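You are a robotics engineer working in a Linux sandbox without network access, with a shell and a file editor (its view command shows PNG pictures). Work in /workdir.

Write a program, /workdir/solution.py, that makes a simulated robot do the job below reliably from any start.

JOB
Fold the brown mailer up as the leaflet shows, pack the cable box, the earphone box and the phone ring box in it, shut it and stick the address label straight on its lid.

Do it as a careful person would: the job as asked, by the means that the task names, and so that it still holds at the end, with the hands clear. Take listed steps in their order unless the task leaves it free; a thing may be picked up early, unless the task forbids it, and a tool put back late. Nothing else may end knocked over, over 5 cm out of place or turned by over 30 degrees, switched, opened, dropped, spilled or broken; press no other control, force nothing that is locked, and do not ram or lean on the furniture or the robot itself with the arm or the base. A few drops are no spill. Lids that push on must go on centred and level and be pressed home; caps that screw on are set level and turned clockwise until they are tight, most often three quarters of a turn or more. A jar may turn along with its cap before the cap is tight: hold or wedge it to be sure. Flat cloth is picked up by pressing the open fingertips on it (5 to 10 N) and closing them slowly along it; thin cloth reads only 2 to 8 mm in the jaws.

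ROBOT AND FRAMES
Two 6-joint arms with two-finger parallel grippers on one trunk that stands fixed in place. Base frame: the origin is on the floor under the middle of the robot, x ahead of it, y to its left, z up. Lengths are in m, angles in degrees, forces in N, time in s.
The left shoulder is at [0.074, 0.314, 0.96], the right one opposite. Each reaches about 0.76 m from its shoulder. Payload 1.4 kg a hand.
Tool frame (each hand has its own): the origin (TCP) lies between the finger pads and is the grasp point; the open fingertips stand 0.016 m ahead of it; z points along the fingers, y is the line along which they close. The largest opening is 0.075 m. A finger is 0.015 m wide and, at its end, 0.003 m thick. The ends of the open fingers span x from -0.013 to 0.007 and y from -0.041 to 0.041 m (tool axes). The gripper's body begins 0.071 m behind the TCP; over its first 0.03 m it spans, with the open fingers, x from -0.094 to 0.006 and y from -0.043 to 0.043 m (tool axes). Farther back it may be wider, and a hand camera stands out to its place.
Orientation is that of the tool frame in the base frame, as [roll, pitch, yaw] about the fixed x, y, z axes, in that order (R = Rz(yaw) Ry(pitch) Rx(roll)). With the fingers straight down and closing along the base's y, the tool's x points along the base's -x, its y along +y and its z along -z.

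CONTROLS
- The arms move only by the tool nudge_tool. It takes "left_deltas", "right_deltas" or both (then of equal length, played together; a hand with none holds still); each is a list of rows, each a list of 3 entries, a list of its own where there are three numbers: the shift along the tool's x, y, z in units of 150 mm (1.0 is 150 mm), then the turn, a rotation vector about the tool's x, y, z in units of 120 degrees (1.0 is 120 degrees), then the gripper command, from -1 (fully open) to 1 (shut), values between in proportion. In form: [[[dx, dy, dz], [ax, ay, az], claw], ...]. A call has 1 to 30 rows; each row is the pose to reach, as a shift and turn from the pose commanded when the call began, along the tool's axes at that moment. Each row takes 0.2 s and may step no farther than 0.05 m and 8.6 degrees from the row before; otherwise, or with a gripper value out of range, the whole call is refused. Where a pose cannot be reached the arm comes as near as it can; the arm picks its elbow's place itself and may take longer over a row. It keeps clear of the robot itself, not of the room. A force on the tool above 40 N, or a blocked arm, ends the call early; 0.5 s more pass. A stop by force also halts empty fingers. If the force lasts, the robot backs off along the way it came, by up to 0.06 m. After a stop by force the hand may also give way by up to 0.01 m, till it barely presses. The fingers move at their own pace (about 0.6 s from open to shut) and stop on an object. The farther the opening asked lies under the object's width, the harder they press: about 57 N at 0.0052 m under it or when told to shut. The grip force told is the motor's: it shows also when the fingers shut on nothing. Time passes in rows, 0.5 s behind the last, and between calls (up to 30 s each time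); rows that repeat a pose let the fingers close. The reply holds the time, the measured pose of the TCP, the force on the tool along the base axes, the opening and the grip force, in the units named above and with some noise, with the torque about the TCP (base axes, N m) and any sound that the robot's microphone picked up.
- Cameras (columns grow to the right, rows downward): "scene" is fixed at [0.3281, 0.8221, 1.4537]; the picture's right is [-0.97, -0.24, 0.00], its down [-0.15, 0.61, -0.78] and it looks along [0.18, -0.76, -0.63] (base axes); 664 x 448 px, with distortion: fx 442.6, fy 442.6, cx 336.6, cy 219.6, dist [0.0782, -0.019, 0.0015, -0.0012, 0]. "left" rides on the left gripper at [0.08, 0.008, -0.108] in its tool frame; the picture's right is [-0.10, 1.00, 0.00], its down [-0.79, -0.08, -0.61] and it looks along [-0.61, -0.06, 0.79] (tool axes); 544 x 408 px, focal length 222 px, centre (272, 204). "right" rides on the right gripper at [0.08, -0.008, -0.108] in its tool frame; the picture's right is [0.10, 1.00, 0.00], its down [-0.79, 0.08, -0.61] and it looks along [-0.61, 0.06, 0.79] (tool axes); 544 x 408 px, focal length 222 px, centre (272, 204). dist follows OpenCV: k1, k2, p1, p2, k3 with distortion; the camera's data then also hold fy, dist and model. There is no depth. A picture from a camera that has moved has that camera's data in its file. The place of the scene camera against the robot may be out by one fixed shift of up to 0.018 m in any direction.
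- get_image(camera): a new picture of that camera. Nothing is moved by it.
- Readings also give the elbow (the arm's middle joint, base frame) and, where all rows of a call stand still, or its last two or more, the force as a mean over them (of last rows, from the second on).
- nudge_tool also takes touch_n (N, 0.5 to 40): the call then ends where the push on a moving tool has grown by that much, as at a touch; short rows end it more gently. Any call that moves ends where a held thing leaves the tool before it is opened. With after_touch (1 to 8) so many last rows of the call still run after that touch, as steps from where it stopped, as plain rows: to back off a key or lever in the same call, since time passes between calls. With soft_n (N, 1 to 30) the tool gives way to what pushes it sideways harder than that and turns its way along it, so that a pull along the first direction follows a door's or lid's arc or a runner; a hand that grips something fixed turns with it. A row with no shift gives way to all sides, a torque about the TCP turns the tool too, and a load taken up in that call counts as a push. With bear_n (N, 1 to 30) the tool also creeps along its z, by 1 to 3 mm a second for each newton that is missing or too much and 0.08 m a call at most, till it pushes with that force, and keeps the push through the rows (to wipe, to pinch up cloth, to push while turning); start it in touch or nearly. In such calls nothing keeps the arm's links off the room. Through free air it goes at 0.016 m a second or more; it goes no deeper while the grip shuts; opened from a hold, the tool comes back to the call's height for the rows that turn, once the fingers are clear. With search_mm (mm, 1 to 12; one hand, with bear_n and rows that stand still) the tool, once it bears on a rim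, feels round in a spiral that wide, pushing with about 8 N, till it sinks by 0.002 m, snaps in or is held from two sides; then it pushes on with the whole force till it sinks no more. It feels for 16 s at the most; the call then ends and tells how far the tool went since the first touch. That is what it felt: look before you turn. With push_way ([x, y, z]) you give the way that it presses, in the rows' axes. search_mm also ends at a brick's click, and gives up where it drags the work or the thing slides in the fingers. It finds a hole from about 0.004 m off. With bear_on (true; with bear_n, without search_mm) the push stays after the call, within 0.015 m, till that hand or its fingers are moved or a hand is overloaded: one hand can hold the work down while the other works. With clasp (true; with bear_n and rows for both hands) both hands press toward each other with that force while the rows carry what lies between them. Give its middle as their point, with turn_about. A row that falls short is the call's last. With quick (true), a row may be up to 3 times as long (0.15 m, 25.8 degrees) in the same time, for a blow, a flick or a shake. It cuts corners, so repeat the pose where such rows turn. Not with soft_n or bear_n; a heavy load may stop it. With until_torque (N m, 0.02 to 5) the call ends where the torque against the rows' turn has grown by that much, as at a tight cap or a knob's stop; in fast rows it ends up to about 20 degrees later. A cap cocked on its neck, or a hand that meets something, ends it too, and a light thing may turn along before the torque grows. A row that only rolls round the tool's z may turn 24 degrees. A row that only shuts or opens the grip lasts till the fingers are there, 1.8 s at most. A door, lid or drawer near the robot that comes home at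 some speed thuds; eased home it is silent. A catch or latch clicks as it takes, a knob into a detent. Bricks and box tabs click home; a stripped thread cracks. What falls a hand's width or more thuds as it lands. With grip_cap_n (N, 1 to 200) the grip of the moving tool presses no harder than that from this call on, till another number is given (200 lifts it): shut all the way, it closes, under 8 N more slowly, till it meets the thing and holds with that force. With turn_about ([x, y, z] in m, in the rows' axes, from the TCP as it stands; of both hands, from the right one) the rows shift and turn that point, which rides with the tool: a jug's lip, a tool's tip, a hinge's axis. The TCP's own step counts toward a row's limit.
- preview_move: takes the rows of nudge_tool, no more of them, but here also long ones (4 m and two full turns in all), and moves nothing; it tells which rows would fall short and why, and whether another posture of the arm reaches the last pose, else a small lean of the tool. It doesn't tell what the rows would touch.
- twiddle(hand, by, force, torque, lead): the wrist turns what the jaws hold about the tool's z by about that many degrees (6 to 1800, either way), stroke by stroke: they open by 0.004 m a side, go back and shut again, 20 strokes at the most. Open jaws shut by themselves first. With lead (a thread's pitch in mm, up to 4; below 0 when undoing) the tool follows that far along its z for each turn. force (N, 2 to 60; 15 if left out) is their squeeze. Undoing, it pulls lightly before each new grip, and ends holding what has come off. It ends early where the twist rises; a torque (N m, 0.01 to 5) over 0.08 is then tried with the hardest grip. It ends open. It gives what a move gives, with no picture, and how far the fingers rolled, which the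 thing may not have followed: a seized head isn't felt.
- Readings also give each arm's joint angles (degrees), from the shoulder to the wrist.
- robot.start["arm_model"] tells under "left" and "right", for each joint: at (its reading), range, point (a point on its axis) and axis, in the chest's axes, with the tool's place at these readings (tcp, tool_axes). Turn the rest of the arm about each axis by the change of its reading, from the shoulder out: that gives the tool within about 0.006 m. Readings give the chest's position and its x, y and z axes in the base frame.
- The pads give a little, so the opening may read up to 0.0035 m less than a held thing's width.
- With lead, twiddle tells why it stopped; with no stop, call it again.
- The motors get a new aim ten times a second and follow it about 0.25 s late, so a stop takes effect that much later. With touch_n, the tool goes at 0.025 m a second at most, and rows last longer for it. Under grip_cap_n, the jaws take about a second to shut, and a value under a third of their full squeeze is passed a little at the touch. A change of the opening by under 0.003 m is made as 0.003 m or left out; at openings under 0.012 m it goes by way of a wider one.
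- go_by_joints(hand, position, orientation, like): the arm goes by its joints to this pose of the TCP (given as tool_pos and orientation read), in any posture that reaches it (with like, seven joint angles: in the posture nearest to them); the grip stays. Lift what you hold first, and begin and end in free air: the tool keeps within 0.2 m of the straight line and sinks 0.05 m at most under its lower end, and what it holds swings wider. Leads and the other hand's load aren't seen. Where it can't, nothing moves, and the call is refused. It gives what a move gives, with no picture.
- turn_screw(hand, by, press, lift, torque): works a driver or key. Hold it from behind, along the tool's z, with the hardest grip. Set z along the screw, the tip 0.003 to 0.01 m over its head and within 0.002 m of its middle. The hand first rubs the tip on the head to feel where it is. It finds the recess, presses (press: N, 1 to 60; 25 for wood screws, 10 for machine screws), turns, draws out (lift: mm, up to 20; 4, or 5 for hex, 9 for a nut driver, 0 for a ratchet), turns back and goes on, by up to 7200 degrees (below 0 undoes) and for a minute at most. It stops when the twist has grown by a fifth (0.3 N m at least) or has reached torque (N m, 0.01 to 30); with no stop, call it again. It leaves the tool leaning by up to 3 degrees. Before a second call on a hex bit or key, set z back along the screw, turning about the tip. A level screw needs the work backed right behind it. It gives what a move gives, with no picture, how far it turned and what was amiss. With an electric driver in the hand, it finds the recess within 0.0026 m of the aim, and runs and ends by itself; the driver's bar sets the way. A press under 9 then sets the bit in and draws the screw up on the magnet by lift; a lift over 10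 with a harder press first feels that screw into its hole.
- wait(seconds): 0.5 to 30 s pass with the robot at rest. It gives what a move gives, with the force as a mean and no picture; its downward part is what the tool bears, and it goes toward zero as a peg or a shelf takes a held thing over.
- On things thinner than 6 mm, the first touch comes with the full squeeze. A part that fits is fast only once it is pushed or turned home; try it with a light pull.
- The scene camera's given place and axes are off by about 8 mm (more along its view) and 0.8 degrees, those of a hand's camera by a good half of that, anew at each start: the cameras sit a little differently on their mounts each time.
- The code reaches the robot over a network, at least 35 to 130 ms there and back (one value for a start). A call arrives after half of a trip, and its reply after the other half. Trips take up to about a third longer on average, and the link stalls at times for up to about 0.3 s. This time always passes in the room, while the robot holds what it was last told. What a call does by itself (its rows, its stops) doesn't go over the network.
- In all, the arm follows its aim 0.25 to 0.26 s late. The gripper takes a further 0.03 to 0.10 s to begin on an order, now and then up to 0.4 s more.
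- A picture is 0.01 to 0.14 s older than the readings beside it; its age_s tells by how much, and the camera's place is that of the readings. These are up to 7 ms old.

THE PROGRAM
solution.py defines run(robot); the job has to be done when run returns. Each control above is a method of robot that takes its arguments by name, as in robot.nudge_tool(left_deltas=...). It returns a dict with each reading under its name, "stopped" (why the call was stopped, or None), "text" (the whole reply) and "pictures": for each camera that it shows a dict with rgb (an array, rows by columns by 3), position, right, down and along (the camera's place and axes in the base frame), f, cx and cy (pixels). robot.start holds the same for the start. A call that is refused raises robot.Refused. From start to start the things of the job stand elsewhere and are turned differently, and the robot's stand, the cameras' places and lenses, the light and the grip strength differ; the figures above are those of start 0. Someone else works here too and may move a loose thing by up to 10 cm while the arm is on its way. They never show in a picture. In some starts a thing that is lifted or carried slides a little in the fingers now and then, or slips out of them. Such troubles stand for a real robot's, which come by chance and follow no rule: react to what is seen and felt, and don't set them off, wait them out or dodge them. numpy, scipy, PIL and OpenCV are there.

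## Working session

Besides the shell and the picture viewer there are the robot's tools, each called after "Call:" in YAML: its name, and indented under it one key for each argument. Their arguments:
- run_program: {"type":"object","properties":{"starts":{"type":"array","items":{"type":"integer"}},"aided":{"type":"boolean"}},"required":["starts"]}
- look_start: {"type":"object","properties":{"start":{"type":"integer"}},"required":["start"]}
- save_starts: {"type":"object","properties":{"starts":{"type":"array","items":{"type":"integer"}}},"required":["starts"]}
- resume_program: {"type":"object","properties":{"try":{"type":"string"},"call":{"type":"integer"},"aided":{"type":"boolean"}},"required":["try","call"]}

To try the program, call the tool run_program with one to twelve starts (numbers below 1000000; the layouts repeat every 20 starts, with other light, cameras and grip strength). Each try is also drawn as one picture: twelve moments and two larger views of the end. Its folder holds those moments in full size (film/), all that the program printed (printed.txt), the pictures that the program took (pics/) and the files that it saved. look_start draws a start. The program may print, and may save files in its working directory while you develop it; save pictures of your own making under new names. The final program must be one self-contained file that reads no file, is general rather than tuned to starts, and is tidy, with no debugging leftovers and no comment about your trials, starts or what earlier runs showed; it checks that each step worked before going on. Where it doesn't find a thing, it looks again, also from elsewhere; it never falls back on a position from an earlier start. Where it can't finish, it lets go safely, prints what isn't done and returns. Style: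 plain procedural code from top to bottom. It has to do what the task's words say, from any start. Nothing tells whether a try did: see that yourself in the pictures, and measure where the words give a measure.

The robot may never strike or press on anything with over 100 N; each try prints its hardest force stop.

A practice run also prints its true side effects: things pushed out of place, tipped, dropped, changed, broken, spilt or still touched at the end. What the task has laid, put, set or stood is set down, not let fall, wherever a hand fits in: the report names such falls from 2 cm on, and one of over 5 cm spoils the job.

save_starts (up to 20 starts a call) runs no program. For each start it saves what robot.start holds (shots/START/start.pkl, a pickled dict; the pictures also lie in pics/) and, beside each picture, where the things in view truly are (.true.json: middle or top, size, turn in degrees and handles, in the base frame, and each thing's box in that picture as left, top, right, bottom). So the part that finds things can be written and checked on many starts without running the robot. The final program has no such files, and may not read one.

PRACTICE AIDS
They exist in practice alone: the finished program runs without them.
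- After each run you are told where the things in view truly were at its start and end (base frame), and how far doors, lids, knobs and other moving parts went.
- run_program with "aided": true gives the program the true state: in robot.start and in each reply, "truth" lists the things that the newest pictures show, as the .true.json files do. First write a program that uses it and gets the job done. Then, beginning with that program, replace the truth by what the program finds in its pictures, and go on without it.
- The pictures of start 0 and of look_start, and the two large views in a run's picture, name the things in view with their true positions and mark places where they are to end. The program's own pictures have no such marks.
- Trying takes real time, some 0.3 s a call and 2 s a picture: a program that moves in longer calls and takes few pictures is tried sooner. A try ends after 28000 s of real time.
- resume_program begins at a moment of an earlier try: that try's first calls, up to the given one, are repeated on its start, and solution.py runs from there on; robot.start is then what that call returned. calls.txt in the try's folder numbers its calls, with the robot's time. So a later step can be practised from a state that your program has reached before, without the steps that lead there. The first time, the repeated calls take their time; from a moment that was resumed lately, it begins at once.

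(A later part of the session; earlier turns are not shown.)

```bash
cd /workdir && cat src/f_walls.py
```

```text
"## Getting ready"
def calibrate():
    """Learn the cameras' and joints' errors from the fingers and from the flat mailer."""
    park(*HANDS,width=75); views=pictures(*CAMERAS)
    for view in views[:2]:
        first=S.robot.start['pictures'][view.camera]['rgb']
        S.mounts[view.camera]=find_mount(view.camera,view.picture|{'rgb':np.maximum(view.picture['rgb'],first)})
    for view in views: learn_wood(view)
    result=locate('mailer','right',lambda more:find_blank(views+more[:1])); adopt(result); work_at(*result.x[:3])
    for spot,heading,pitch,lean in(((150,-20,130),30,15,0),((170,50,120),75,35,0),((140,20,110),0,12,35)):
        place=S.place; work_at(np.clip(place[0],330,400),place[1],-90)
        aims={h:[aim(h,np.multiply(spot,(s,1,1)),hand(heading*s,pitch,lean*s))] for h,s in SIDE.items()}
        work_at(*place); move(aims,step=45); look()
    park(*HANDS)
def note_obstacle(name,frames,*span): S.obstacles[name]=blocks(span,origin=frames[1][0],R=frames[0][0])
def survey():
    """Find what stands round the mailer."""
    S.obstacles={}
    note_obstacle('feeder',standing(locate('label','right',find_label).x),-62,62,-40,105,-75,3)
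    note_obstacle('tray',standing(locate('tray','left',find_tray).x),-127,127,-77,77,0,21)
    note_obstacle('leaflet',leaning(locate('leaflet','right',find_leaflet).x),-212,212,-5,300,-30,3)
    park(*HANDS); look()
def clearance(points,place):
    """How far points of the mailer are from the other things when it stands at this place."""
    return point_gap(points@rot(Z,place[2]).T+[*place[:2],TABLE_TOP],joined(*S.obstacles.values()))
def clear_place(xs,ys,yaws,fold,hardest,*shunned):
    """The place with the most room for the mailer and for the hardest aims of the next steps."""
    points,now=sheet(S.fold|fold),S.place
    def margins(place):
        work_at(*place); found=[1.5*clearance(points,place),30-abs(place[0]-xs[0])/6-abs(place[2]+90)/2,40-abs(place[1])/10]
        found+=[point_gap(mailer_points(),shape)/2 for shape in shunned]
        return found+[min(room(h,goal,goal.width or 0)) for h,goal in hardest()] if found[0]>0 else[found[0]-99]
    place=best(itertools.product(xs,ys,yaws),margins); work_at(*now)
    return np.array(place,float)
def is_shut(): return S.fold['lid']+S.fold['back']>175
def drag(goal):
    """Slide the flat or the shut mailer toward a place under two fingers."""
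    start=S.place; spots=[(60,0,61)] if is_shut() else[(100,10,3)]+[(100,75,3),(100,165,3)]*int(S.fold['back']<4)
    def margins(option):
        (x,y,z),heading,pitch=option; found=[]
        for place in(goal,start):
            work_at(*place); aims={h:aim(h,(x*s,y,z),hand(heading*s,pitch),force=-8*Z) for h,s in SIDE.items()}
            found+=room('left',aims['left'],0,[],[{}])+room('right',aims['right'],0,[arm_blocks('left',*aims['left'].pose,0)],[{}])
        return found
    (x,y,z),heading,pitch=best(itertools.product(spots,(20,45,70,95),(10,20,30)),margins); work_at(*start)
    def both(height,**push): return {h:[aim(h,(x*s,y,z+height),hand(heading*s,pitch),0,**push)] for h,s in SIDE.items()}
    move(both(87),step=40); look()
    if np.linalg.norm(S.place-start)>8: return
    move(both(9),step=40); move(both(0,force=-8*Z),step=4)
    start=S.place; poses={h:where(h) for h in HANDS}; paths={h:[] for h in HANDS}; t=np.linspace(1/8,1,8)[:,None]; points=sheet(S.fold)
    routes=[start+(goal-start)*t**power+detour*np.sin(np.pi*t**.5)*Y for detour in(0,-35,35) for power in itertools.product((1,.5,2),repeat=3)]
    for place in best(routes,lambda route:[min(clearance(points,place),15) for place in route]):
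        last=S.place; work_at(*place)
        for h,(p,R) in poses.items():
            way=8*(np.r_[place[:2]-last[:2],0]+(rot(Z,place[2])-rot(Z,last[2]))@p)@work_frame()[1]
            paths[h].append(aim(h,p,R,force=4.5*way/(np.linalg.norm(way)+3)-8*Z))
    move(paths,step=12); move({h:[aim(h,where(h)[0]+up*Z,where(h)[1]) for up in(3,100)] for h in HANDS},step=25); look()
def slide(goal):
    for _ in range(5):
        if(abs(S.place-goal)<(8,8,3)).all(): break
        drag(goal)
    require((abs(S.place-goal)<(15,15,6)).all(),'the mailer does not lie square'); park(*HANDS)
def carry(h,goal):
    S.box_place=goal; go(h,holding(h,{'up':6})); work_at(*goal); go(h,holding(h,{'up':6}),holding(h,{},-2*Z),step=15); look()
def shift_box(goal):
    """Carry the open box to a place by its front wall."""
    h='right' if S.load else 'left'; S.box_place=goal
    if(abs(S.place-goal)>(14,20,6)).any(): park(OTHER[h]); take_wall(h); carry(h,goal)
    free_wall(h); park(*HANDS); look()
def put_back():
    """Take the mailer to the place where it is worked on, if it has strayed from there."""
    flat=S.fold['front']<35; goal=S.flat_place if flat else S.box_place
    if goal is None or S.grips or S.fold['rock'] or(abs(S.place-goal)<(26,26,9)).all(): return
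    dbg(print('   put back',S.place.round(),goal))
    if flat or is_shut(): park(*HANDS); slide(goal)
    elif S.fold['lid']<25: shift_box(goal)
def square_up():
    def hardest(): return [('right',goal) for goal in(aim('right',(88,228,2),hand(0,17,50)),aim('right',(50,228,10),hand(0,25,8),60),under_flap(136,1),over_flap(30,220))]
    S.flat_place=clear_place(range(335,270,-10),range(-120,120,10),(-90,-100,-110),{},hardest); slide(S.flat_place)
"## Back and front walls"
def lifted(angle):
    """The folds when the flap is pushed up and the back wall follows."""
    return {'back':angle,'lid':min(9,.55*angle),'flap':0}
def under_flap(angle,push):
    return touch('right','flap',(45,228),lifted(angle) if push else{'back':angle},hand(0,np.clip(20-angle/5,-5,20),50),push,drag=-push*X)
def lift_flap():
    """Raise the flap off the table by the friction of one finger against its edge."""
    h,tip,squeeze='right',fingertip(-1,60),-5.5*X
    if S.fold['back']>5: return
    def at_edge(angle,pitch,force,lift=0,level=1.5):
        p=on('flap',72.5,228,fold=lifted(angle))
        return aim(h,p+(level-1.5)*Z,hand(0,pitch+min(angle,22),8),60,tip,force+lift*unit(np.cross(X,p-[0,51.5,1.5])))
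    pitch=best(range(10,31,5),lambda pitch:room(h,at_edge(0,pitch,squeeze),60)[:1]+[60-pitch]); R=hand(0,pitch,8)
    pin('left',[(x,38,75) for x in(-45,-65,-90)],30,-squeeze[:2]/2,[at_edge(angle,pitch,squeeze) for angle in(0,30)],[lifted(30)],-500,60,[0])
    go(h,aim(h,(80,228,55),R,60,tip),step=40); look(); trim=settle(h,np.array([80,228,12.]),R,60,tip)*[1,1,0]
    go(h,aim(h,trim+[80,228,-4],R,60,tip),step=4); edge=np.array([72.5,228,where(h,tip)[0][2]]); give=compliance(h,edge,R,tip)[2]
    go(h,aim(h,edge,R,60,tip,squeeze-Z*(give@squeeze+3)/give[2]),step=8); go(h,at_edge(0,pitch,squeeze,0,edge[2]),step=5)
    go(h,*[at_edge(angle,pitch,squeeze,.5,edge[2]) for angle in range(5,31,5)],step=25); rest(10)
    go(h,at_edge(30,pitch,5*X)); unpin('left'); go(h,aim(h,(170,205,110),hand(0,17,50),0)); look({'back':9,'lid':0},{'back':0})
    require(S.fold['back']>5,'the flap did not come up')
def push_flap():
    """Reach under the flap and push it up."""
    if S.fold['back']>28: return
    lift_flap(); h='right'; angle=S.fold['back']; p=on('flap',0,228)*[1,1,0]+2*Z; R=hand(0,20-angle/5,50); go(h,aim(h,p+[100,0,70],R,0))
    pin('left',[(-65,y,56) for y in(0,-15)],22,(0,1),[under_flap(a,1) for a in(50,78)],[lifted(80)])
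    go(h,aim(h,p+88*X,R),aim(h,p+48*X,R),step=12); go(h,*[under_flap(a,1) for a in np.linspace(angle+12,78,6)],step=25); rest(10)
    go(h,*[under_flap(a,0) for a in(60,45,28)],step=22); unpin('left'); look({'back':40},{'back':angle})
    require(S.fold['back']>28,'the back wall did not come up')
def pin_side(path,folds): pin('left',[(-175,5,75),(-190,5,75),(-194,13,56)],23,(0,.5),path,[lifted(angle) for angle in(90,110,125,137)]+folds,headings=[90])
def fold_back():
    if S.fold['back']>66: return
    h='right'; angle=S.fold['back']; pin_side([under_flap(136,1)],[])
    start=under_flap(angle-20,0); right=work_frame()[1][:,0]
    if where(h)[0][0]>100: go(h,offset(start,100*right+70*Z),offset(start,80*right+4*Z))
    go(h,start); go(h,*[under_flap(a,1) for a in np.linspace(angle,136,7)]); rest(15)
    go(h,*[under_flap(a,0) for a in(115,90,62)],step=25); p,R=where(h); go(h,aim(h,p+70*X,R)); unpin('left'); park('left')
    look({'back':78},{'back':angle}); require(S.fold['back']>66,'the back wall does not stand')
def over_flap(angle,spot,away=0):
    return touch('right','flap',(0,spot),{'back':angle,'lid':0},hand(0,np.interp(angle,(35,85),(28,18)),20),0,60,away=away,face=-1)
def rock():
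    """Tip the mailer onto its back wall, so that the front wall sticks up."""
    h='right'; angle=S.fold['back']+.7*S.fold['lid']
    go(h,aim(h,(120,-20,225),hand(0,14,25),60),over_flap(angle+8,262,35),over_flap(angle+8,241,5))
    go(h,*[over_flap(a,np.interp(a,(30,angle),(220,238))) for a in np.linspace(angle,30,6)],step=12)
    go(h,aim(h,where(h)[0]+[60,0,100],hand(0,28,25)),aim(h,(150,0,250),hand(60,20))); look({'rock':angle-6},{'rock':0})
    require(S.fold['rock']>55,'the mailer did not tip over')
def fold_front():
    """Hold the front wall and bring the base down again, which folds the wall."""
    h='right'
    if S.fold['front']>35 and not S.fold['rock']: return
    if S.fold['rock']<55: rock()
    take_wall(h); go(h,holding(h,{'rock':58}),step=15); start=S.place; S.box_place=clear_place((392,385),range(-120,120,10),(-90,-100),{'rock':0,'front':100},lambda:[(h,under_flap(130,1)),*side_aims('left')]); path=[]
    for tilt,angle,t,push in((50,14,0,3),(42,30,0,4),(34,45,.1,3.5),(24,60,.4,2.5),(12,78,.75,2),(0,100,1,1.5)):
        work_at(*start+t*(S.box_place-start)); path.append(holding(h,{'rock':tilt,'front':angle},-push*rot(-X,tilt)@Z))
    go(h,*path,step=12); rest(3); S.fold['rock']=0; look({'front':100},{'rock':75,'front':-20})
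    require(S.fold['front']>75,'the front wall did not fold')
def press_back():
    """Crease the back wall far over, so that it stands upright afterward."""
    h='right'; angle=S.fold['back']-10; R=hand(30,0,30)
    down=[touch(h,name,(30,spot),{'back':a},R,push,drag=-.4*push*rot(X,a)@Y) for name,spot,a,push in(('flap',228,128,1),('lid',180,129,1),('lid',135,130,1.2),('back',90,131,2))]
    go(h,aim(h,(160,20,170),hand(0,15,40),0),aim(h,on('flap',45,228,fold={'back':angle})+[70,8,0],hand(0,10,50)),under_flap(angle,0))
    go(h,*[under_flap(a,1) for a in np.linspace(angle+12,120,5)]); go(h,*down,step=15)
    go(h,*[touch(h,'back',(30,96),{'back':a},R,push) for a,push in((140,6),(150,14),(156,22))],step=8); rest(25)
    go(h,*down[::-1],*[under_flap(a,0) for a in(115,95,80)],step=25); p,R=where(h); go(h,aim(h,p+80*X,R))
    look({'back':98,'lid':3,'front':49,'left back ear':-44,'right back ear':-44},{'left back ear':-15,'right back ear':-15})
    go(h,aim(h,p+[140,0,20],R),aim(h,(175,-20,170),hand(0,15,40)))
def press_walls():
    pin_side([under_flap(130,1),wall_grip('right',0)],[lifted(155)])
    if S.grips: free_wall('right'); look({'front':S.fold['front']})
    if S.fold['back']<89: press_back()
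    unpin('left'); go('left',aim('left',(-150,-20,150),hand(-45,25))); look({'front':S.fold['front']})
    require(S.fold['back']>87 and S.fold['front']>38,'the front and back walls do not stand')
"## Side walls"
"# How a hand is turned as it sweeps an ear in, as (ear's angle, heading, pitch, lean)."
EAR_SWEEPS={'back':np.array([(-44,0,5,48),(0,0,8,48),(45,10,32,45),(90,28,32,45),(130,15,38,42),(160,0,38,40)]),'front':np.array([(0,-30,15,30),(45,-18,28,33),(90,0,30,28),(140,0,26,14)])}
def side_aims(h):
    s=SIDE[h]
    return [(h,aim(h,p,R)) for p,R in(((225*s,-8,15),hand(0,10,48*s)),((125*s,100,60),hand(0,5,48*s)),((80*s,106,25),hand(0,5,48*s)),((125*s,-60,35),hand(30*s,15,30*s)))]+[(h,aim(h,(85*s,-5,20),hand(0,33),10,force=-20*Z))]
def steady(h,front):
    """Hold the front wall with this hand alone, at the given angle."""
    take_wall(h); free_wall(OTHER[h]); go(h,holding(h,{'front':front},-2*Z)); S.fold['front']=front
def fold_ear(h,end):
    s=SIDE[h]; name='%s %s ear'%(h,end); sweep=EAR_SWEEPS[end]; spot=(114*s,75 if end=='back' else -81)
    def R(a):
        heading,pitch,lean=[np.interp(a,sweep[:,0],column) for column in sweep.T[1:]]
        return hand(-heading*s,pitch,lean*s)
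    def ear(a,push,away=0): return touch(h,name,spot,{name:a},R(a),push,away=away)
    go(h,aim(h,on(name,*spot)+[85*s,0,70],R(S.fold[name]),0),step=25); look(); angle=S.fold[name]
    start=ear(angle,0,12); go(h,offset(start,35*Z),start,step=25); angles=[*np.linspace(angle+10,166,12)]+[130,100,80,100,120,135,150,166]*(end=='front')
    go(h,*[ear(a,np.interp(a,(90,160),(2,4))) for a in angles],step=12); rest(10)
    go(h,*[ear(a,0) for a in(130,100,75)],step=15); p,R=where(h); go(h,aim(h,p+[45*s,-15,70],R)); look({name:100,'back':80},{name:angle},{name:angle,'back':S.fold['back']},{name:60})
def fold_ears(h):
    steady(OTHER[h],82 if h=='left' else 90)
    if h=='right': park(h); carry('left',clear_place((385,378),range(0,190,10),(-90,-100),{},lambda:side_aims(h)))
    for end in('back','front'):
        name='%s %s ear'%(h,end)
        for _ in range(2):
            if S.fold[name]<80: fold_ear(h,end)
        require(S.fold[name]>=80,'the %s does not stay in'%name)
def crease_side(h):
    """Roll the box toward a side wall, which the table then bends up."""
    o,s,name=OTHER[h],SIDE[h],h+' outer'; front=82 if h=='left' else 90
    if S.fold[name]>12: return
    park(h); steady(o,front)
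    go(o,*[holding(o,{'roll':a*s},-1.5*Z) for a in(10,20,30,40)],step=12); rest(10)
    go(o,*[holding(o,{'roll':a*s,'front':front if a else 91},-2*Z) for a in(28,15,0)],step=15); S.fold['front']=90
    go(h,aim(h,(225*s,-8,115),hand(0,10,48*s),0),step=40); look({name:22},{name:3})
    require(S.fold[name]>12,'the %s side did not come up'%h)
def lift_side(h):
    """Stand a side wall up from below, and turn its inner wall over the ears with the finger that is farther in."""
    s,outer,top,inner=SIDE[h],h+' outer',h+' top',h+' inner'; angle=S.fold[outer]; x,_,z=on(inner,187*s,-8)
    def R(a): return hand(0,np.interp(a,(20,70),(10,33)),s*np.interp(a,(20,90),(48,20)))
    go(h,*[aim(h,(x+out*s,-8,height),R(angle),0) for out,height in((42,z+90),(42,max(z-22,6)),(0,max(z-22,6)))],step=25)
    stages=[(a,0) for a in np.linspace(angle+8,55,4)]+[(61,14),(67,25),(73,36),(78,46),(83,56),(88,66)]
    go(h,*[touch(h,inner,(187*s,-8),{outer:a},R(a),1,width,fingertip(s,width)) for a,width in stages],step=15)
    go(h,*[touch(h,inner,(187*s,-5),{outer:90,top:.7*a,inner:.3*a},R(90),2.5,66,fingertip(s,66)) for a in(10,25,40,60,80,95)],step=10)
def right_side(h):
    """Stand up a side wall that has sprung open after it was rolled, with the finger that is farther out."""
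    s,outer=SIDE[h],h+' outer'; tip=fingertip(-s,66); angle=S.fold[outer]
    def R(a): return hand(0,np.interp(a,(20,70),(10,33)),48*s)
    def wall(a,push): return touch(h,outer,(130*s,-5),{outer:a},R(a),push,66,tip)
    go(h,*[aim(h,(x*s,-5,z),R(angle),66,tip) for x,z in((130,120),(185,90),(165,42))],wall(angle-12,0),step=25)
    go(h,*[wall(a,1.5) for a in np.linspace(angle,90,4)],step=12)
def pinch_side(h):
    """Press the inner wall down between the ears and the inner finger."""
    s=SIDE[h]; down=((55,55,41,4),(62,48,32,5),(63,38,29,5))
    go(h,*[aim(h,(x*s,-5,z),hand(0,33,s*np.interp(z,(25,52),(0,20))),width,fingertip(s,width),(-s,0,-push)) for x,z,width,push in down for _ in range(2)],step=6)
def seat_tabs(h):
    """Slide down the double wall with a closing, light pinch until its tabs click into the base."""
    s,R=SIDE[h],hand(0,33); again=[(16,20,0),(16,32,0),(13,26,3),(9.3,22,5),(9.3,19,9),(9.3,16,14)]
    for width,z,push in[(23,34,4),(18,29,4),(13.5,24,4),(9.5,20,5),(9.5,18,9),(9.5,15,14)]+2*again:
        go(h,*[aim(h,((90-width/2)*s,-5,z),R,width,force=-push*Z)]*2)
        dbg(print('   pinch %.1f %.1f %.0f'%(width,opening(h),S.reading[h+'_finger_force']),where(h)[0].round()) if width<10 else 0)
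        if S.clicked and width<10: break
    p=where(h)[0]; go(h,aim(h,p,R),*[aim(h,p,R,40)]*2); go(h,aim(h,(80*s,-15,90),hand(0,28,10*s)))
def press_side(h):
    s=SIDE[h]; R=hand(0,25,45*s); go(h,aim(h,(76*s,-10,75),R,0))
    for push in(3,8): go(h,aim(h,(76*s,-10,54),R,force=-push*Z),step=6); rest(1)
    go(h,aim(h,(90*s,-10,90),R))
def roll_side(h):
    """Roll a side wall over the ears until its tabs lock in the base, and press it home."""
    s,names=SIDE[h],[h+' '+name for name in('outer','top','inner','back ear','front ear')]; steady(OTHER[h],90)
    locked,*loose=[dict(zip(names,angles)) for angles in((90,84,95,90,90),(52,48,65,90,90),(50,25,73,90,90),(15,80,10,103,103),(45,5,5,103,103))]
    expected,pressed={name:S.fold[name] for name in names},False
    for turn in range(8):
        look(expected,*loose); expected=locked; outer,top,inner=[S.fold[name] for name in names[:3]]; stands=outer>82 and top+inner>130
        if turn==7 or stands and pressed and S.clicked: break
        if not stands: S.clicked=False; (lift_side if top+inner<45 else right_side)(h); pinch_side(h); seat_tabs(h)
        elif pressed: go(h,*[aim(h,(85*s,-5,z),hand(0,33),24) for z in(90,90,40)],step=15); seat_tabs(h)
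        else: press_side(h)
        pressed=stands and not pressed
    require(stands,'the %s side wall did not lock'%h); S.locked|=locked
```

```bash
cd /workdir && grep -v "pinch\|stop stopped" runs/103_start207/log.txt | sed -n 40,200p; cat g5.py; cat k6.py
```

```text
  38 roll_side 78/2 [ 398  -26 -101] e [5 0 0] back=90(-3) lbe=90(+0) lfe=90(+0) lo=90(+1) lt=79(+8) li=100(-2) 
  39 roll_side 109/4 [ 395  -24 -100] e [ 5 -1 -1] lt=89(-3) li=90(+6) 
== 11 fold_ears right call 347 t 393
  41 carry 152/1 [378 147 -91] e [6 0 0] 
   peek 43 fold_ear [385 149 -90] z752 tilt 0 rbe=172
  44 fold_ear 130/2 [384 149 -90] e [6 0 0] rbe=103(-0) 
   peek 46 fold_ear [383 149 -91] z752 tilt 0 rfe=170
  47 fold_ear 148/2 [383 149 -91] e [5 0 0] rfe=102(+4) 
== 12 crease_side right call 406 t 463
   peek 48 crease_side [371 126 -91] z807 tilt 39 ro=39
  49 crease_side 171/2 [383 148 -91] e [6 0 0] ro=19(-0) 
== 13 roll_side right call 422 t 487
  51 roll_side 73/1 [384 150 -90] e [ 6  0 -1] rbe=90(-6) rfe=90(-2) ro=52(+2) rt=57(-7) ri=56(+6) 
  52 roll_side 69/2 [382 147 -91] e [6 1 0] rt=30(-5) ri=64(+5) 
  53 roll_side 75/1 [381 145 -91] e [7 1 0] rbe=89(+9) rfe=89(+10) rt=23(-1) 
  54 roll_side 67/2 [381 146 -91] e [ 6  1 -1] rbe=90(-1) rfe=90(+2) ri=70(+3) 
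  55 roll_side 73/2 [382 147 -91] e [6 1 0] ri=76(-4) 
roll_side, try 1: the right side wall did not lock.
   snag ['roll_side:834', 'require:368']
   peek 58 snag [381 147 -91] z752 tilt 0
   sync [-2.  1. -1.] [ 2. -2.  3.]
  59  153/2 [381 148 -91] e [6 0 0] front=89(+7) 
  61 roll_side 103/3 [381 147 -91] e [ 5  1 -1] rbe=90(-90) 
  62 roll_side 72/2 [379 143 -92] e [7 1 0] front=89(+2) rbe=90(-1) 
  66 roll_side 68/1 [377 143 -92] e [7 1 0] rt=20(+17) ri=79(-17) 
  67 roll_side 67/1 [379 143 -92] e [7 1 0] rt=20(+5) 
  68 roll_side 68/0 [378 143 -92] e [6 1 0] rbe=90(-6) rt=20(+17) 
roll_side, try 2: the right side wall did not lock.
   snag ['roll_side:834', 'require:368']
   peek 69 snag [378 143 -92] z752 tilt 0 rt=20 ri=79
   sync [ 0. -1.  0.] [ 1. -2.  0.]
  72 roll_side 106/2 [377 143 -92] e [5 0 0] rbe=90(+11) rfe=90(+9) ro=52(-3) ri=79(-64) 
  73 roll_side 63/3 [376 139 -92] e [ 6  2 -1] rbe=90(-1) rfe=90(+2) rt=20(+4) ri=79(-5) 
  74 roll_side 69/0 [376 138 -93] e [6 2 0] rt=20(+17) 
  79 roll_side 68/0 [376 138 -93] e [6 1 0] ri=79(-18) 
roll_side, try 3: the right side wall did not lock.
   snag ['roll_side:834', 'require:368']
   peek 80 snag [376 138 -93] z752 tilt 0 rt=20 ri=79
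TROUBLE 13 roll_side did not work ['attempt']
   sync [-1.  1.  0.] [ 1. -1.  1.]
real 4005 s, began 20:26:29
from dv import *
I=[]
for a in sys.argv[1:]:
    r,k,i=map(int,a.split(':')); s=shots(r,k)[i]
    for c,p in s['pics'].items():
        im=bgr(p)
        if c=='scene':
            v=[x for x in load(s) if x.camera=='scene'][0]; m=project(p,camera_pose(v),np.r_[S.place[:2],800]); im=cv2.resize(cv2.getRectSubPix(im,(300,225),tuple(m)),(544,408),interpolation=cv2.INTER_CUBIC)
        I.append(cv2.resize(im,(480,360),interpolation=cv2.INTER_AREA))
save(I)
from dv import *
r,k=map(int,sys.argv[1].split(':')); sh=shots(r,k)
for i in map(int,sys.argv[2:]):
    s=sh[i]; print(i,s['tag'],s['S']['place'].round(),{short(k):round(v) for k,v in s['S']['fold'].items() if abs(v)>2})
    print('    true',{short(k):round(v['now']) for k,v in s['truth'].items() if 'now' in v and abs(v['now'])>2})
```

```bash
cd /workdir && cat src/c_move.py src/e_hold.py
```

```text
"## Moving"
def call(name,**arguments):
    try: reply=getattr(S.robot,name)(**arguments)
    except S.robot.Refused as error: raise Trouble('%s was refused: %s'%(name,error))
    if 'left_tool_pos' in reply: S.reading=reply
    S.clicked=S.clicked or 'click' in str(reply.get('heard'))
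    dbg(note(name,reply))
    return reply
def require(condition,complaint):
    if not condition: raise Trouble(complaint)
def rest(seconds):
    stopped=call('wait',seconds=seconds)['stopped']
    if stopped:
        for h in HANDS: stand_still(h)
        raise Trouble('a hand gave way: %s'%stopped)
def work_at(x,y,yaw): S.place=np.array([x,y,yaw],float)
def work_frame(): return np.r_[S.place[:2],TABLE_TOP],rot(Z,S.place[2])
def hand(heading=0,pitch=0,lean=0):
    """Orientation of a hand that points down and closes along X, then pitched to point back, leant and turned."""
    return rot(Z,90+heading)@rot(X,lean)@rot(Y,-pitch)@DOWN
def fingertip(side,width): return TIP+side*width/2*Y
def levers(h,p,R,tip):
    """Joint angles at a pose in the work frame, and how the point tip shifts and turns with each joint."""
    origin,frame=work_frame(); point=origin+frame@p; q=joints(h,point-frame@R@tip,frame@R)
    if q is None: raise Trouble('the %s hand cannot reach its place'%h)
    places,axes=arm(h,q)[2:4]
    return q,np.cross(axes,point-places)@frame,axes@frame
def aim(h,p,R,width=None,tip=TIP,force=(0,0,0),moment=(0,0,0)):
    """The command that brings the hand's point tip to p and makes its soft joints push with a force and a moment (N mm)."""
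    q,shifts,turns=levers(h,np.array(p,float),R,tip); give=np.degrees((shifts@force+turns@moment)/JOINT_STIFFNESS)
    return SimpleNamespace(command=arm(h,q-S.errors[h]+give)[:2],pose=arm(h,q)[:2],width=width)
def offset(goal,by):
    """An aim shifted along the base's axes."""
    return SimpleNamespace(command=(goal.command[0]+by,goal.command[1]),pose=(goal.pose[0]+by,goal.pose[1]),width=goal.width)
def compliance(h,p,R,tip):
    shifts=levers(h,p,R,tip)[1]
    return shifts.T/JOINT_STIFFNESS@shifts
def true_pose(h): return arm(h,joints(h,*read_pose(h,S.reading))+S.errors[h])[:2]
def where(h,tip=TIP):
    """Place of a point of the hand, and the hand's orientation, in the work frame."""
    (p,R),(origin,frame)=true_pose(h),work_frame()
    return (p+R@tip-origin)@frame,frame.T@R
def opening(h): return 1000*S.reading[h+'_gripper_width']
def stand_still(h):
    """Take the hand's measured pose as its command, as the robot does after a stop."""
    pose=read_pose(h,S.reading); S.aims[h]=SimpleNamespace(command=pose,pose=pose,width=S.aims[h].width if h in S.aims else opening(h))
def between(a,b,t):
    turn=Rotation.from_matrix(a[1].T@b[1]).as_rotvec()
    return a[0]+t*(b[0]-a[0]),a[1]@Rotation.from_rotvec(t*turn).as_matrix()
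def angle_between(A,B): return np.degrees(np.arccos(np.clip((np.trace(A.T@B)-1)/2,-1,1)))
def rows_along(last,aims,step):
    """Aims in steps short enough for one row each."""
    rows=[]
    for goal in aims:
        (p0,R0),(p1,R1)=last.command,goal.command; n=int(max(np.linalg.norm(p1-p0)/step,angle_between(R0,R1)/7.5))+1
        width=last.width if goal.width is None else goal.width
        rows+=[SimpleNamespace(command=between(last.command,goal.command,k/n),pose=between(last.pose,goal.pose,k/n),width=width) for k in range(1,n+1)]
        last=rows[-1]
    return rows
def room(h,goal,width,others=(),folds=()):
    """Margins (mm) of an aim: to the joint limits, the trunk, the table, the things on it, other blocks and the mailer."""
    margins=[3*min(slack(h,*goal.command),slack(h,*goal.pose))]
    if margins[0]<0: return margins
    commanded,true=arm_blocks(h,*goal.command,width),arm_blocks(h,*goal.pose,width); body=some(true,slice(2,None)); origin,frame=work_frame()
    margins+=[gap(some(commanded,slice(9)),TRUNK)-9,2*gap(body,TABLE),gap(true,joined(*S.obstacles.values()))]
    return margins+[gap(commanded,other) for other in others]+[2*point_gap(sheet(S.fold|fold)@frame.T+origin,body) for fold in folds]
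def best(options,margins):
    """The option whose least margin is the largest."""
    def score(option):
        try: found=margins(option)
        except Trouble: return -999
        return min(found)+.02*np.minimum(found,40).sum()
    return max(options,key=score)
def delta(start,row):
    (p0,R0),(p,R)=start.command,row.command
    return [((p-p0)@R0/150).tolist(),(Rotation.from_matrix(R0.T@R).as_rotvec(degrees=True)/120).tolist(),float(np.clip(1-row.width/37.5,-1,1))]
def checked_deltas(rows,n):
    """The first n rows as the robot takes them; where an arm would touch the trunk, they are edged away from it."""
    for _ in range(4):
        deltas={h+'_deltas':[delta(S.aims[h],row) for row in rows[h][:n]] for h in rows}
        preview=call('preview_move',**deltas)['text']; short=re.search(r'(left|right) hand would fall short: row (\d+)',preview)
        if 'fall short' not in preview: return deltas
        require(short and 'body' in preview,preview); h,first=short[1],int(short[2])-1
        dbg(print('   edged',preview[:110]))
        rows[h][first:]=[SimpleNamespace(command=(row.command[0]+5*X+3*Z,row.command[1]),pose=row.pose,width=row.width) for row in rows[h][first:]]
    raise Trouble(preview)
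def move(paths,step=30,**options):
    """Take one or both hands through their aims."""
    rows={h:rows_along(S.aims[h],aims,step) for h,aims in paths.items()}; restarts=0
    dbg(audit(rows,step))
    while any(rows.values()):
        n=min(30,max(map(len,rows.values())))
        for h in rows:
            rows[h]+=[(rows[h] or[S.aims[h]])[-1]]*(n-len(rows[h]))
            n=next((k for k in range(1,n) if angle_between(S.aims[h].command[1],rows[h][k].command[1])>115),n)
        reply=call('nudge_tool',**checked_deltas(rows,n),**options); stopped=reply['stopped']
        for h in rows: S.aims[h]=rows[h][n-1]
        if stopped or 'out of reach' in reply['text']:
            idle={h:[S.aims[h]] for h in HANDS if h not in rows}
            for h in HANDS: stand_still(h)
            restarts+=1; require('left the tool' in str(stopped) and restarts<6,'a move was stopped: %s'%stopped); move(idle)
            done=re.search(r'row (\d+)',stopped); n=min(n,int(done.group(1))) if done else n
            rows={h:rows_along(S.aims[h],rows[h][n-1:],step+1) for h in rows}
        else: rows={h:rows[h][n:] for h in rows}
def go(h,*aims,**options): move({h:aims},**options)
def settle(h,p,R,width=None,tip=TIP):
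    """Bring the hand to a place in spite of its joints' friction; returns what had to be added to the aim."""
    trim=np.zeros(3)
    for last in(False,False,True):
        go(h,aim(h,p+trim,R,width,tip),step=12); miss=p-where(h,tip)[0]
        if last or np.linalg.norm(miss)<2: return trim
        trim=trim+.8*miss
def in_base(h,p,R,width=None):
    origin,frame=work_frame()
    return aim(h,(p-origin)@frame,frame.T@R,width)
def park(*hands,width=None): move({h:[in_base(h,(270,-330*SIDE[h],984),rot(Z,30*SIDE[h])@DOWN,width)] for h in hands},step=45)
"## Touching and holding the mailer"
def frames_at(fold): return panel_frames(S.fold|fold)
def on(name,x,y,z=1.5,fold={}):
    """A point of a panel, given as it lies in the flat mailer."""
    R,t=frames_at(fold)[name]
    return R@(x,y,z)+t
def touch(h,name,spot,fold,R,push,width=0,tip=TIP,away=0,drag=0,face=1):
    """The aim that lays a finger against a panel's outside (or inside, face -1) at the given folds, and pushes."""
    S.stirred|=fold; axes,origin=frames_at(fold)[name]; out=-face*axes[:,2]; p=axes@(*spot,0)+origin+np.arange(50)[:,None]*out
    fingers=np.vstack([(FINGER+width/2*Y)*[1,k,1] for k in(-1,1) if k*tip[1]>=0]); local=(p[:,None]+(fingers-tip)@R.T-origin)@axes
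    free=np.argmin(((face*(local[...,2]-1.5)>-1.5)&(outside(local,name)<0)).any(1))
    return aim(h,p[free]+away*out,R,width,tip,drag-push*out)
def pin(h,spots,push,pull,path,folds,twist=0,high=90,headings=(0,45,90)):
    """Press the card to the table at a spot (x, y, opening) that is clear of the other hand's path and of the folds to come."""
    s=SIDE[h]; others=[arm_blocks(OTHER[h],*goal.command,0) for goal in path if slack(OTHER[h],*goal.command)>-20]; force=(*pull,-push)
    options=[(np.array([x,y,3.]),hand(heading*s,pitch),width) for x,y,width in spots for heading in headings for pitch in(5,10,15,25,35)]
    p,R,width=best(options,lambda o:room(h,aim(h,o[0],o[1],force=force),o[2],others,folds)+[o[2]-47])
    go(h,aim(h,p+high*Z-50*R[:,2]*[1,1,0],R,width),aim(h,p+12*Z,R),step=40); go(h,aim(h,p,R,force=-3*Z),step=4)
    go(h,aim(h,where(h)[0],R,force=force,moment=twist*Z),step=12)
def unpin(h):
    p,R=where(h); go(h,aim(h,p+3*Z,R),aim(h,p+80*Z-50*R[:,2]*[1,1,0],R),step=25)
def note_grip(h,name):
    """Remember how the hand sits on the panel that it holds."""
    (p,R),(axes,origin)=where(h,PAD),frames_at({})[name]; S.grips[h]=name,(p-origin)@axes,axes.T@R
def holding(h,fold={},force=(0,0,0),moment=(0,0,0)):
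    """The aim that keeps the hand's hold on its panel at the given folds."""
    S.stirred|={name:fold[name] for name in fold if name not in('up','roll')}; name,p,R=S.grips[h]; axes,origin=frames_at(fold)[name]
    return aim(h,axes@p+origin,axes@R,None,PAD,force,moment)
def wall_grip(h,width,back=0,fold={}):
    """The aim at which a hand takes the front wall near its own end."""
    s=SIDE[h]; z=rot(Z,38*s)@Y; x=-s*np.cross(Z,z); R=frames_at(fold)['front'][0]@np.array([x,np.cross(z,x),z]).T
    return aim(h,on('front',50*s,-96,1.5,fold)-back*R[:,2],R,width,PAD)
def take_wall(h):
    """Pinch the front wall; where it leans far out, the closing fingers draw it up."""
    if h in S.grips: return
    lean=max(69-S.fold['front']-S.fold['rock'],0); width=min(50+lean,75)
    go(h,wall_grip(h,width,70,{'front':S.fold['front']+lean}),step=25); look(); S.fold['front']+=lean
    go(h,wall_grip(h,width,55),wall_grip(h,width),step=25); go(h,*[wall_grip(h,0)]*3)
    require(1.2<opening(h)<5,'the front wall is not between the fingers')
    axes,origin=frames_at({})['front']; p,R=wall_grip(h,0).pose; base,frame=work_frame()
    S.grips[h]='front',((p+R@PAD-base)@frame-origin)@axes,(frame@axes).T@R
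def free_wall(h):
    if h in S.grips:
        del S.grips[h]; p,R=where(h); go(h,*[aim(h,p,R,40)]*2,aim(h,p-75*R[:,2],R),step=20)
        if not S.grips and not S.locked: S.fold['front']=S.stirred['front']=55
```

```bash
cd /workdir && python3 k6.py 103:207 47 49 50 51 52 53 54 55 56 57 && grep -n "roll_side right" -A45 runs/103_start207/log.txt | head -90
```

```text
47 look<fold_ear<fold_ears [390. 148. -90.] {'front': 91, 'back': 87, 'lbe': 90, 'lfe': 90, 'lo': 90, 'lt': 84, 'li': 95, 'rbe': 102, 'rt': -7, 'ri': 7}
    true {'front': 89, 'rfe': 102, 'li': 90, 'back': 89, 'lfe': 89, 'lt': 89, 'rbe': 103, 'lo': 90, 'lbe': 89}
49 look<crease_side [388. 149. -91.] {'front': 90, 'back': 87, 'lbe': 90, 'lfe': 90, 'lo': 90, 'lt': 84, 'li': 95, 'rbe': 103, 'rfe': 105, 'rt': -6, 'ri': 7}
    true {'front': 90, 'rfe': 101, 'ro': 19, 'li': 90, 'back': 89, 'lfe': 89, 'lt': 89, 'rbe': 102, 'lo': 90, 'lbe': 89}
50 look<roll_side [389. 148. -91.] {'front': 90, 'back': 87, 'lbe': 90, 'lfe': 90, 'lo': 90, 'lt': 84, 'li': 95, 'rbe': 102, 'rfe': 105, 'ro': 19, 'rt': -5, 'ri': 7}
    true {'front': 89, 'rfe': 101, 'ro': 19, 'li': 90, 'back': 89, 'lfe': 89, 'lt': 89, 'rbe': 102, 'lo': 90, 'lbe': 89}
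51 look<roll_side [389. 148. -91.] {'front': 90, 'back': 87, 'lbe': 90, 'lfe': 90, 'lo': 90, 'lt': 84, 'li': 95, 'rbe': 102, 'rfe': 105, 'ro': 19}
    true {'front': 89, 'rfe': 90, 'ro': 52, 'li': 90, 'back': 91, 'rt': 57, 'lfe': 89, 'lt': 89, 'rbe': 90, 'lo': 90, 'ri': 56, 'lbe': 89}
52 look<roll_side [390. 150. -91.] {'front': 90, 'back': 87, 'lbe': 90, 'lfe': 90, 'lo': 90, 'lt': 84, 'li': 95, 'rbe': 84, 'rfe': 88, 'ro': 54, 'rt': 51, 'ri': 62, 'rw': -3}
    true {'front': 89, 'rfe': 89, 'ro': 52, 'li': 90, 'back': 90, 'rt': 30, 'lfe': 89, 'lt': 89, 'rbe': 89, 'lo': 90, 'ri': 64, 'lbe': 89}
53 look<roll_side [388. 148. -91.] {'front': 90, 'back': 87, 'lbe': 90, 'lfe': 90, 'lo': 90, 'lt': 84, 'li': 95, 'lw': 2, 'rbe': 85, 'rfe': 90, 'ro': 53, 'rt': 25, 'ri': 68, 'rw': -3}
    true {'front': 89, 'rfe': 89, 'ro': 53, 'li': 90, 'back': 88, 'rt': 23, 'lfe': 89, 'lt': 89, 'rbe': 89, 'lo': 90, 'ri': 69, 'lbe': 89}
54 look<roll_side [388. 146. -91.] {'front': 90, 'back': 87, 'lbe': 90, 'lfe': 90, 'lo': 90, 'lt': 84, 'li': 95, 'lw': 3, 'rbe': 98, 'rfe': 99, 'ro': 54, 'rt': 22, 'ri': 69, 'rw': -2}
    true {'front': 89, 'rfe': 90, 'ro': 52, 'li': 90, 'back': 92, 'rt': 23, 'lfe': 89, 'lt': 89, 'rbe': 90, 'lo': 90, 'ri': 70, 'lbe': 89}
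55 look<roll_side [387. 147. -92.] {'front': 90, 'back': 88, 'lbe': 90, 'lfe': 90, 'lo': 90, 'lt': 84, 'li': 95, 'lw': 4, 'rbe': 88, 'rfe': 92, 'ro': 53, 'rt': 25, 'ri': 73, 'rw': -2}
    true {'front': 89, 'rfe': 90, 'ro': 52, 'li': 90, 'back': 90, 'rt': 20, 'lfe': 89, 'lt': 89, 'rbe': 90, 'lo': 90, 'ri': 76, 'lbe': 89}
56 look<roll_side [388. 148. -91.] {'front': 90, 'back': 88, 'lbe': 90, 'lfe': 90, 'lo': 90, 'lt': 84, 'li': 95, 'lw': 4, 'rbe': 90, 'rfe': 92, 'ro': 53, 'rt': 24, 'ri': 71, 'rw': -2}
    true {'front': 89, 'rfe': 90, 'ro': 52, 'li': 90, 'back': 92, 'rt': 20, 'lfe': 89, 'lt': 89, 'rbe': 90, 'lo': 90, 'ri': 76, 'lbe': 89}
57 look<roll_side [387. 148. -91.] {'front': 90, 'back': 88, 'lbe': 90, 'lfe': 90, 'lo': 90, 'lt': 84, 'li': 95, 'lw': 5, 'rbe': 86, 'rfe': 91, 'ro': 53, 'rt': 24, 'ri': 72, 'rw': -3}
    true {'front': 89, 'rfe': 90, 'ro': 52, 'li': 90, 'back': 92, 'rt': 20, 'lfe': 89, 'lt': 89, 'rbe': 90, 'lo': 90, 'ri': 77, 'lbe': 89}
55:== 13 roll_side right call 422 t 487
56-   stop stopped in row 10 (right hand): the held thing left the tool; the comm
57-   pinch 9.5 19.6 48 [79. -8. 31.]
58-   pinch 9.5 19.2 47 [ 79. -10.  31.]
59-   pinch 9.5 18.9 44 [ 80. -10.  29.]
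60-   pinch 9.3 17.8 53 [78. -8. 32.]
61-   pinch 9.3 17.1 49 [79. -8. 31.]
62-   pinch 9.3 16.8 48 [80. -9. 30.]
63-   pinch 9.3 15.7 54 [80. -7. 31.]
64-   pinch 9.3 13.6 32 [80. -9. 30.]
65-   pinch 9.3 12.9 29 [81. -9. 29.]
66-  51 roll_side 73/1 [384 150 -90] e [ 6  0 -1] rbe=90(-6) rfe=90(-2) ro=52(+2) rt=57(-7) ri=56(+6) 
67-   stop stopped in row 15 (right hand): the held thing left the tool; the comm
68-   pinch 9.5 9.5 1 [ 86. -17.  10.]
69-   pinch 9.5 9.5 1 [ 86. -17.   8.]
70-   pinch 9.5 9.5 1 [ 87. -17.   4.]
71-   pinch 9.3 9.8 1 [ 87. -11.  13.]
72-   pinch 9.3 9.8 0 [ 87. -16.   5.]
73-   pinch 9.3 9.8 0 [ 89. -18.   4.]
74-   pinch 9.3 9.5 1 [ 87. -13.  13.]
75-   pinch 9.3 9.5 0 [ 88. -17.   5.]
76-   pinch 9.3 9.5 0 [ 88. -18.   4.]
77-  52 roll_side 69/2 [382 147 -91] e [6 1 0] rt=30(-5) ri=64(+5) 
78-   stop stopped in row 15 (right hand): the held thing left the tool; the comm
79-   pinch 9.5 9.5 2 [ 85. -13.  14.]
80-   pinch 9.5 9.5 2 [ 85. -15.   9.]
81-   pinch 9.5 9.5 3 [ 87. -17.   5.]
82-   pinch 9.3 8.8 25 [84. -8. 17.]
83-   pinch 9.3 9.5 1 [ 86. -15.   5.]
84-   pinch 9.3 9.5 1 [ 87. -16.   3.]
85-   pinch 9.3 9.5 2 [ 84. -13.  11.]
86-   pinch 9.3 9.5 0 [ 86. -15.   5.]
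87-   pinch 9.3 9.5 1 [ 86. -16.   4.]
88-  53 roll_side 75/1 [381 145 -91] e [7 1 0] rbe=89(+9) rfe=89(+10) rt=23(-1) 
89-   stop stopped in row 15 (right hand): the held thing left the tool; the comm
90-   pinch 9.5 9.5 1 [ 82. -15.  13.]
91-   pinch 9.5 9.8 1 [ 83. -17.  10.]
92-   pinch 9.5 9.8 2 [ 84. -17.   7.]
93-   pinch 9.3 10.1 1 [ 83. -13.  14.]
94-   pinch 9.3 10.1 1 [ 84. -16.   8.]
95-   pinch 9.3 10.1 1 [ 85. -17.   4.]
96-   pinch 9.3 9.1 3 [ 84. -12.  15.]
97-   pinch 9.3 9.5 4 [ 84. -12.  12.]
98-   pinch 9.3 9.5 5 [ 86. -17.   4.]
99-  54 roll_side 67/2 [381 146 -91] e [ 6  1 -1] rbe=90(-1) rfe=90(+2) ri=70(+3) 
100-   stop stopped in row 3 (right hand): the held thing left the tool; the comma
```

```bash
cd /workdir && python3 g5.py 103:207:50 103:207:51 103:207:52 103:207:53 && cat dv.py | head -40
```

```text
import sys,glob,pickle,json,time,os
for _f in sorted(glob.glob('/workdir/src/[a-z]_*.py'))+['/workdir/harness.py']: exec(compile(open(_f).read(),_f,'exec'))
def shots(run,start): return pickle.load(open('/workdir/runs/%03d_start%d/shots.pkl'%(run,start),'rb'))
def load(s):
    vars(S).update(pickle.loads(pickle.dumps(s['S']))); S.reading=s['read']; D.truth=s['truth']; D.n=s['n']; D.tag=s['tag']
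    return [make_view(c,p,s['read']) for c,p in s['pics'].items()]
def bgr(p): return (255*(p['rgb'][...,::-1]/255.)**.7).astype(np.uint8).copy()
def overlay(views,scale=1,masks=None):
    clues,found,d=S.clues; i=0; out=[]
    for v,c in zip(views,clues):
        im=cv2.resize(bgr(v.picture) if masks is None else cv2.cvtColor(((masks(v)+1)*100).astype(np.uint8),8),None,fx=2,fy=2)
        for k in range(len(c.seen)):
            p=(c.centre[k]+d[i]*c.normal[k]+.5)*2-.5; e=c.normal[k][::-1]*[1,-1]*4
            cv2.line(im,tuple(((p-e)*16).astype(int)),tuple(((p+e)*16).astype(int)),((0,255,0) if c.outline[k] else (255,255,0)) if found[i] else ((0,0,255) if c.outline[k] else (255,0,255)),1,cv2.LINE_AA,4); i+=1
        if v.camera=='scene' and len(c.seen): im=cv2.resize(cv2.getRectSubPix(im,(544,408),tuple(2*c.centre.mean(0))),None,fx=2,fy=2)
        out.append(cv2.resize(im,(int(544*scale),int(408*scale)),interpolation=cv2.INTER_AREA))
    return out
def save(I,n=3):
    while len(I)%n and len(I)>n: I.append(I[0]*0)
    cv2.imwrite('/workdir/v/a.png',np.vstack([np.hstack(I[i:i+n]) for i in range(0,len(I),n)]))
def replay(s):
    """repeat a saved look"""
    global pictures
    views=load(s); old=pictures; pictures=lambda *c:views
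    try: look(s['args'].get('expected',{}),*s['args'].get('others',()))
    except Trouble as e: print(e)
    pictures=old
    return views
```

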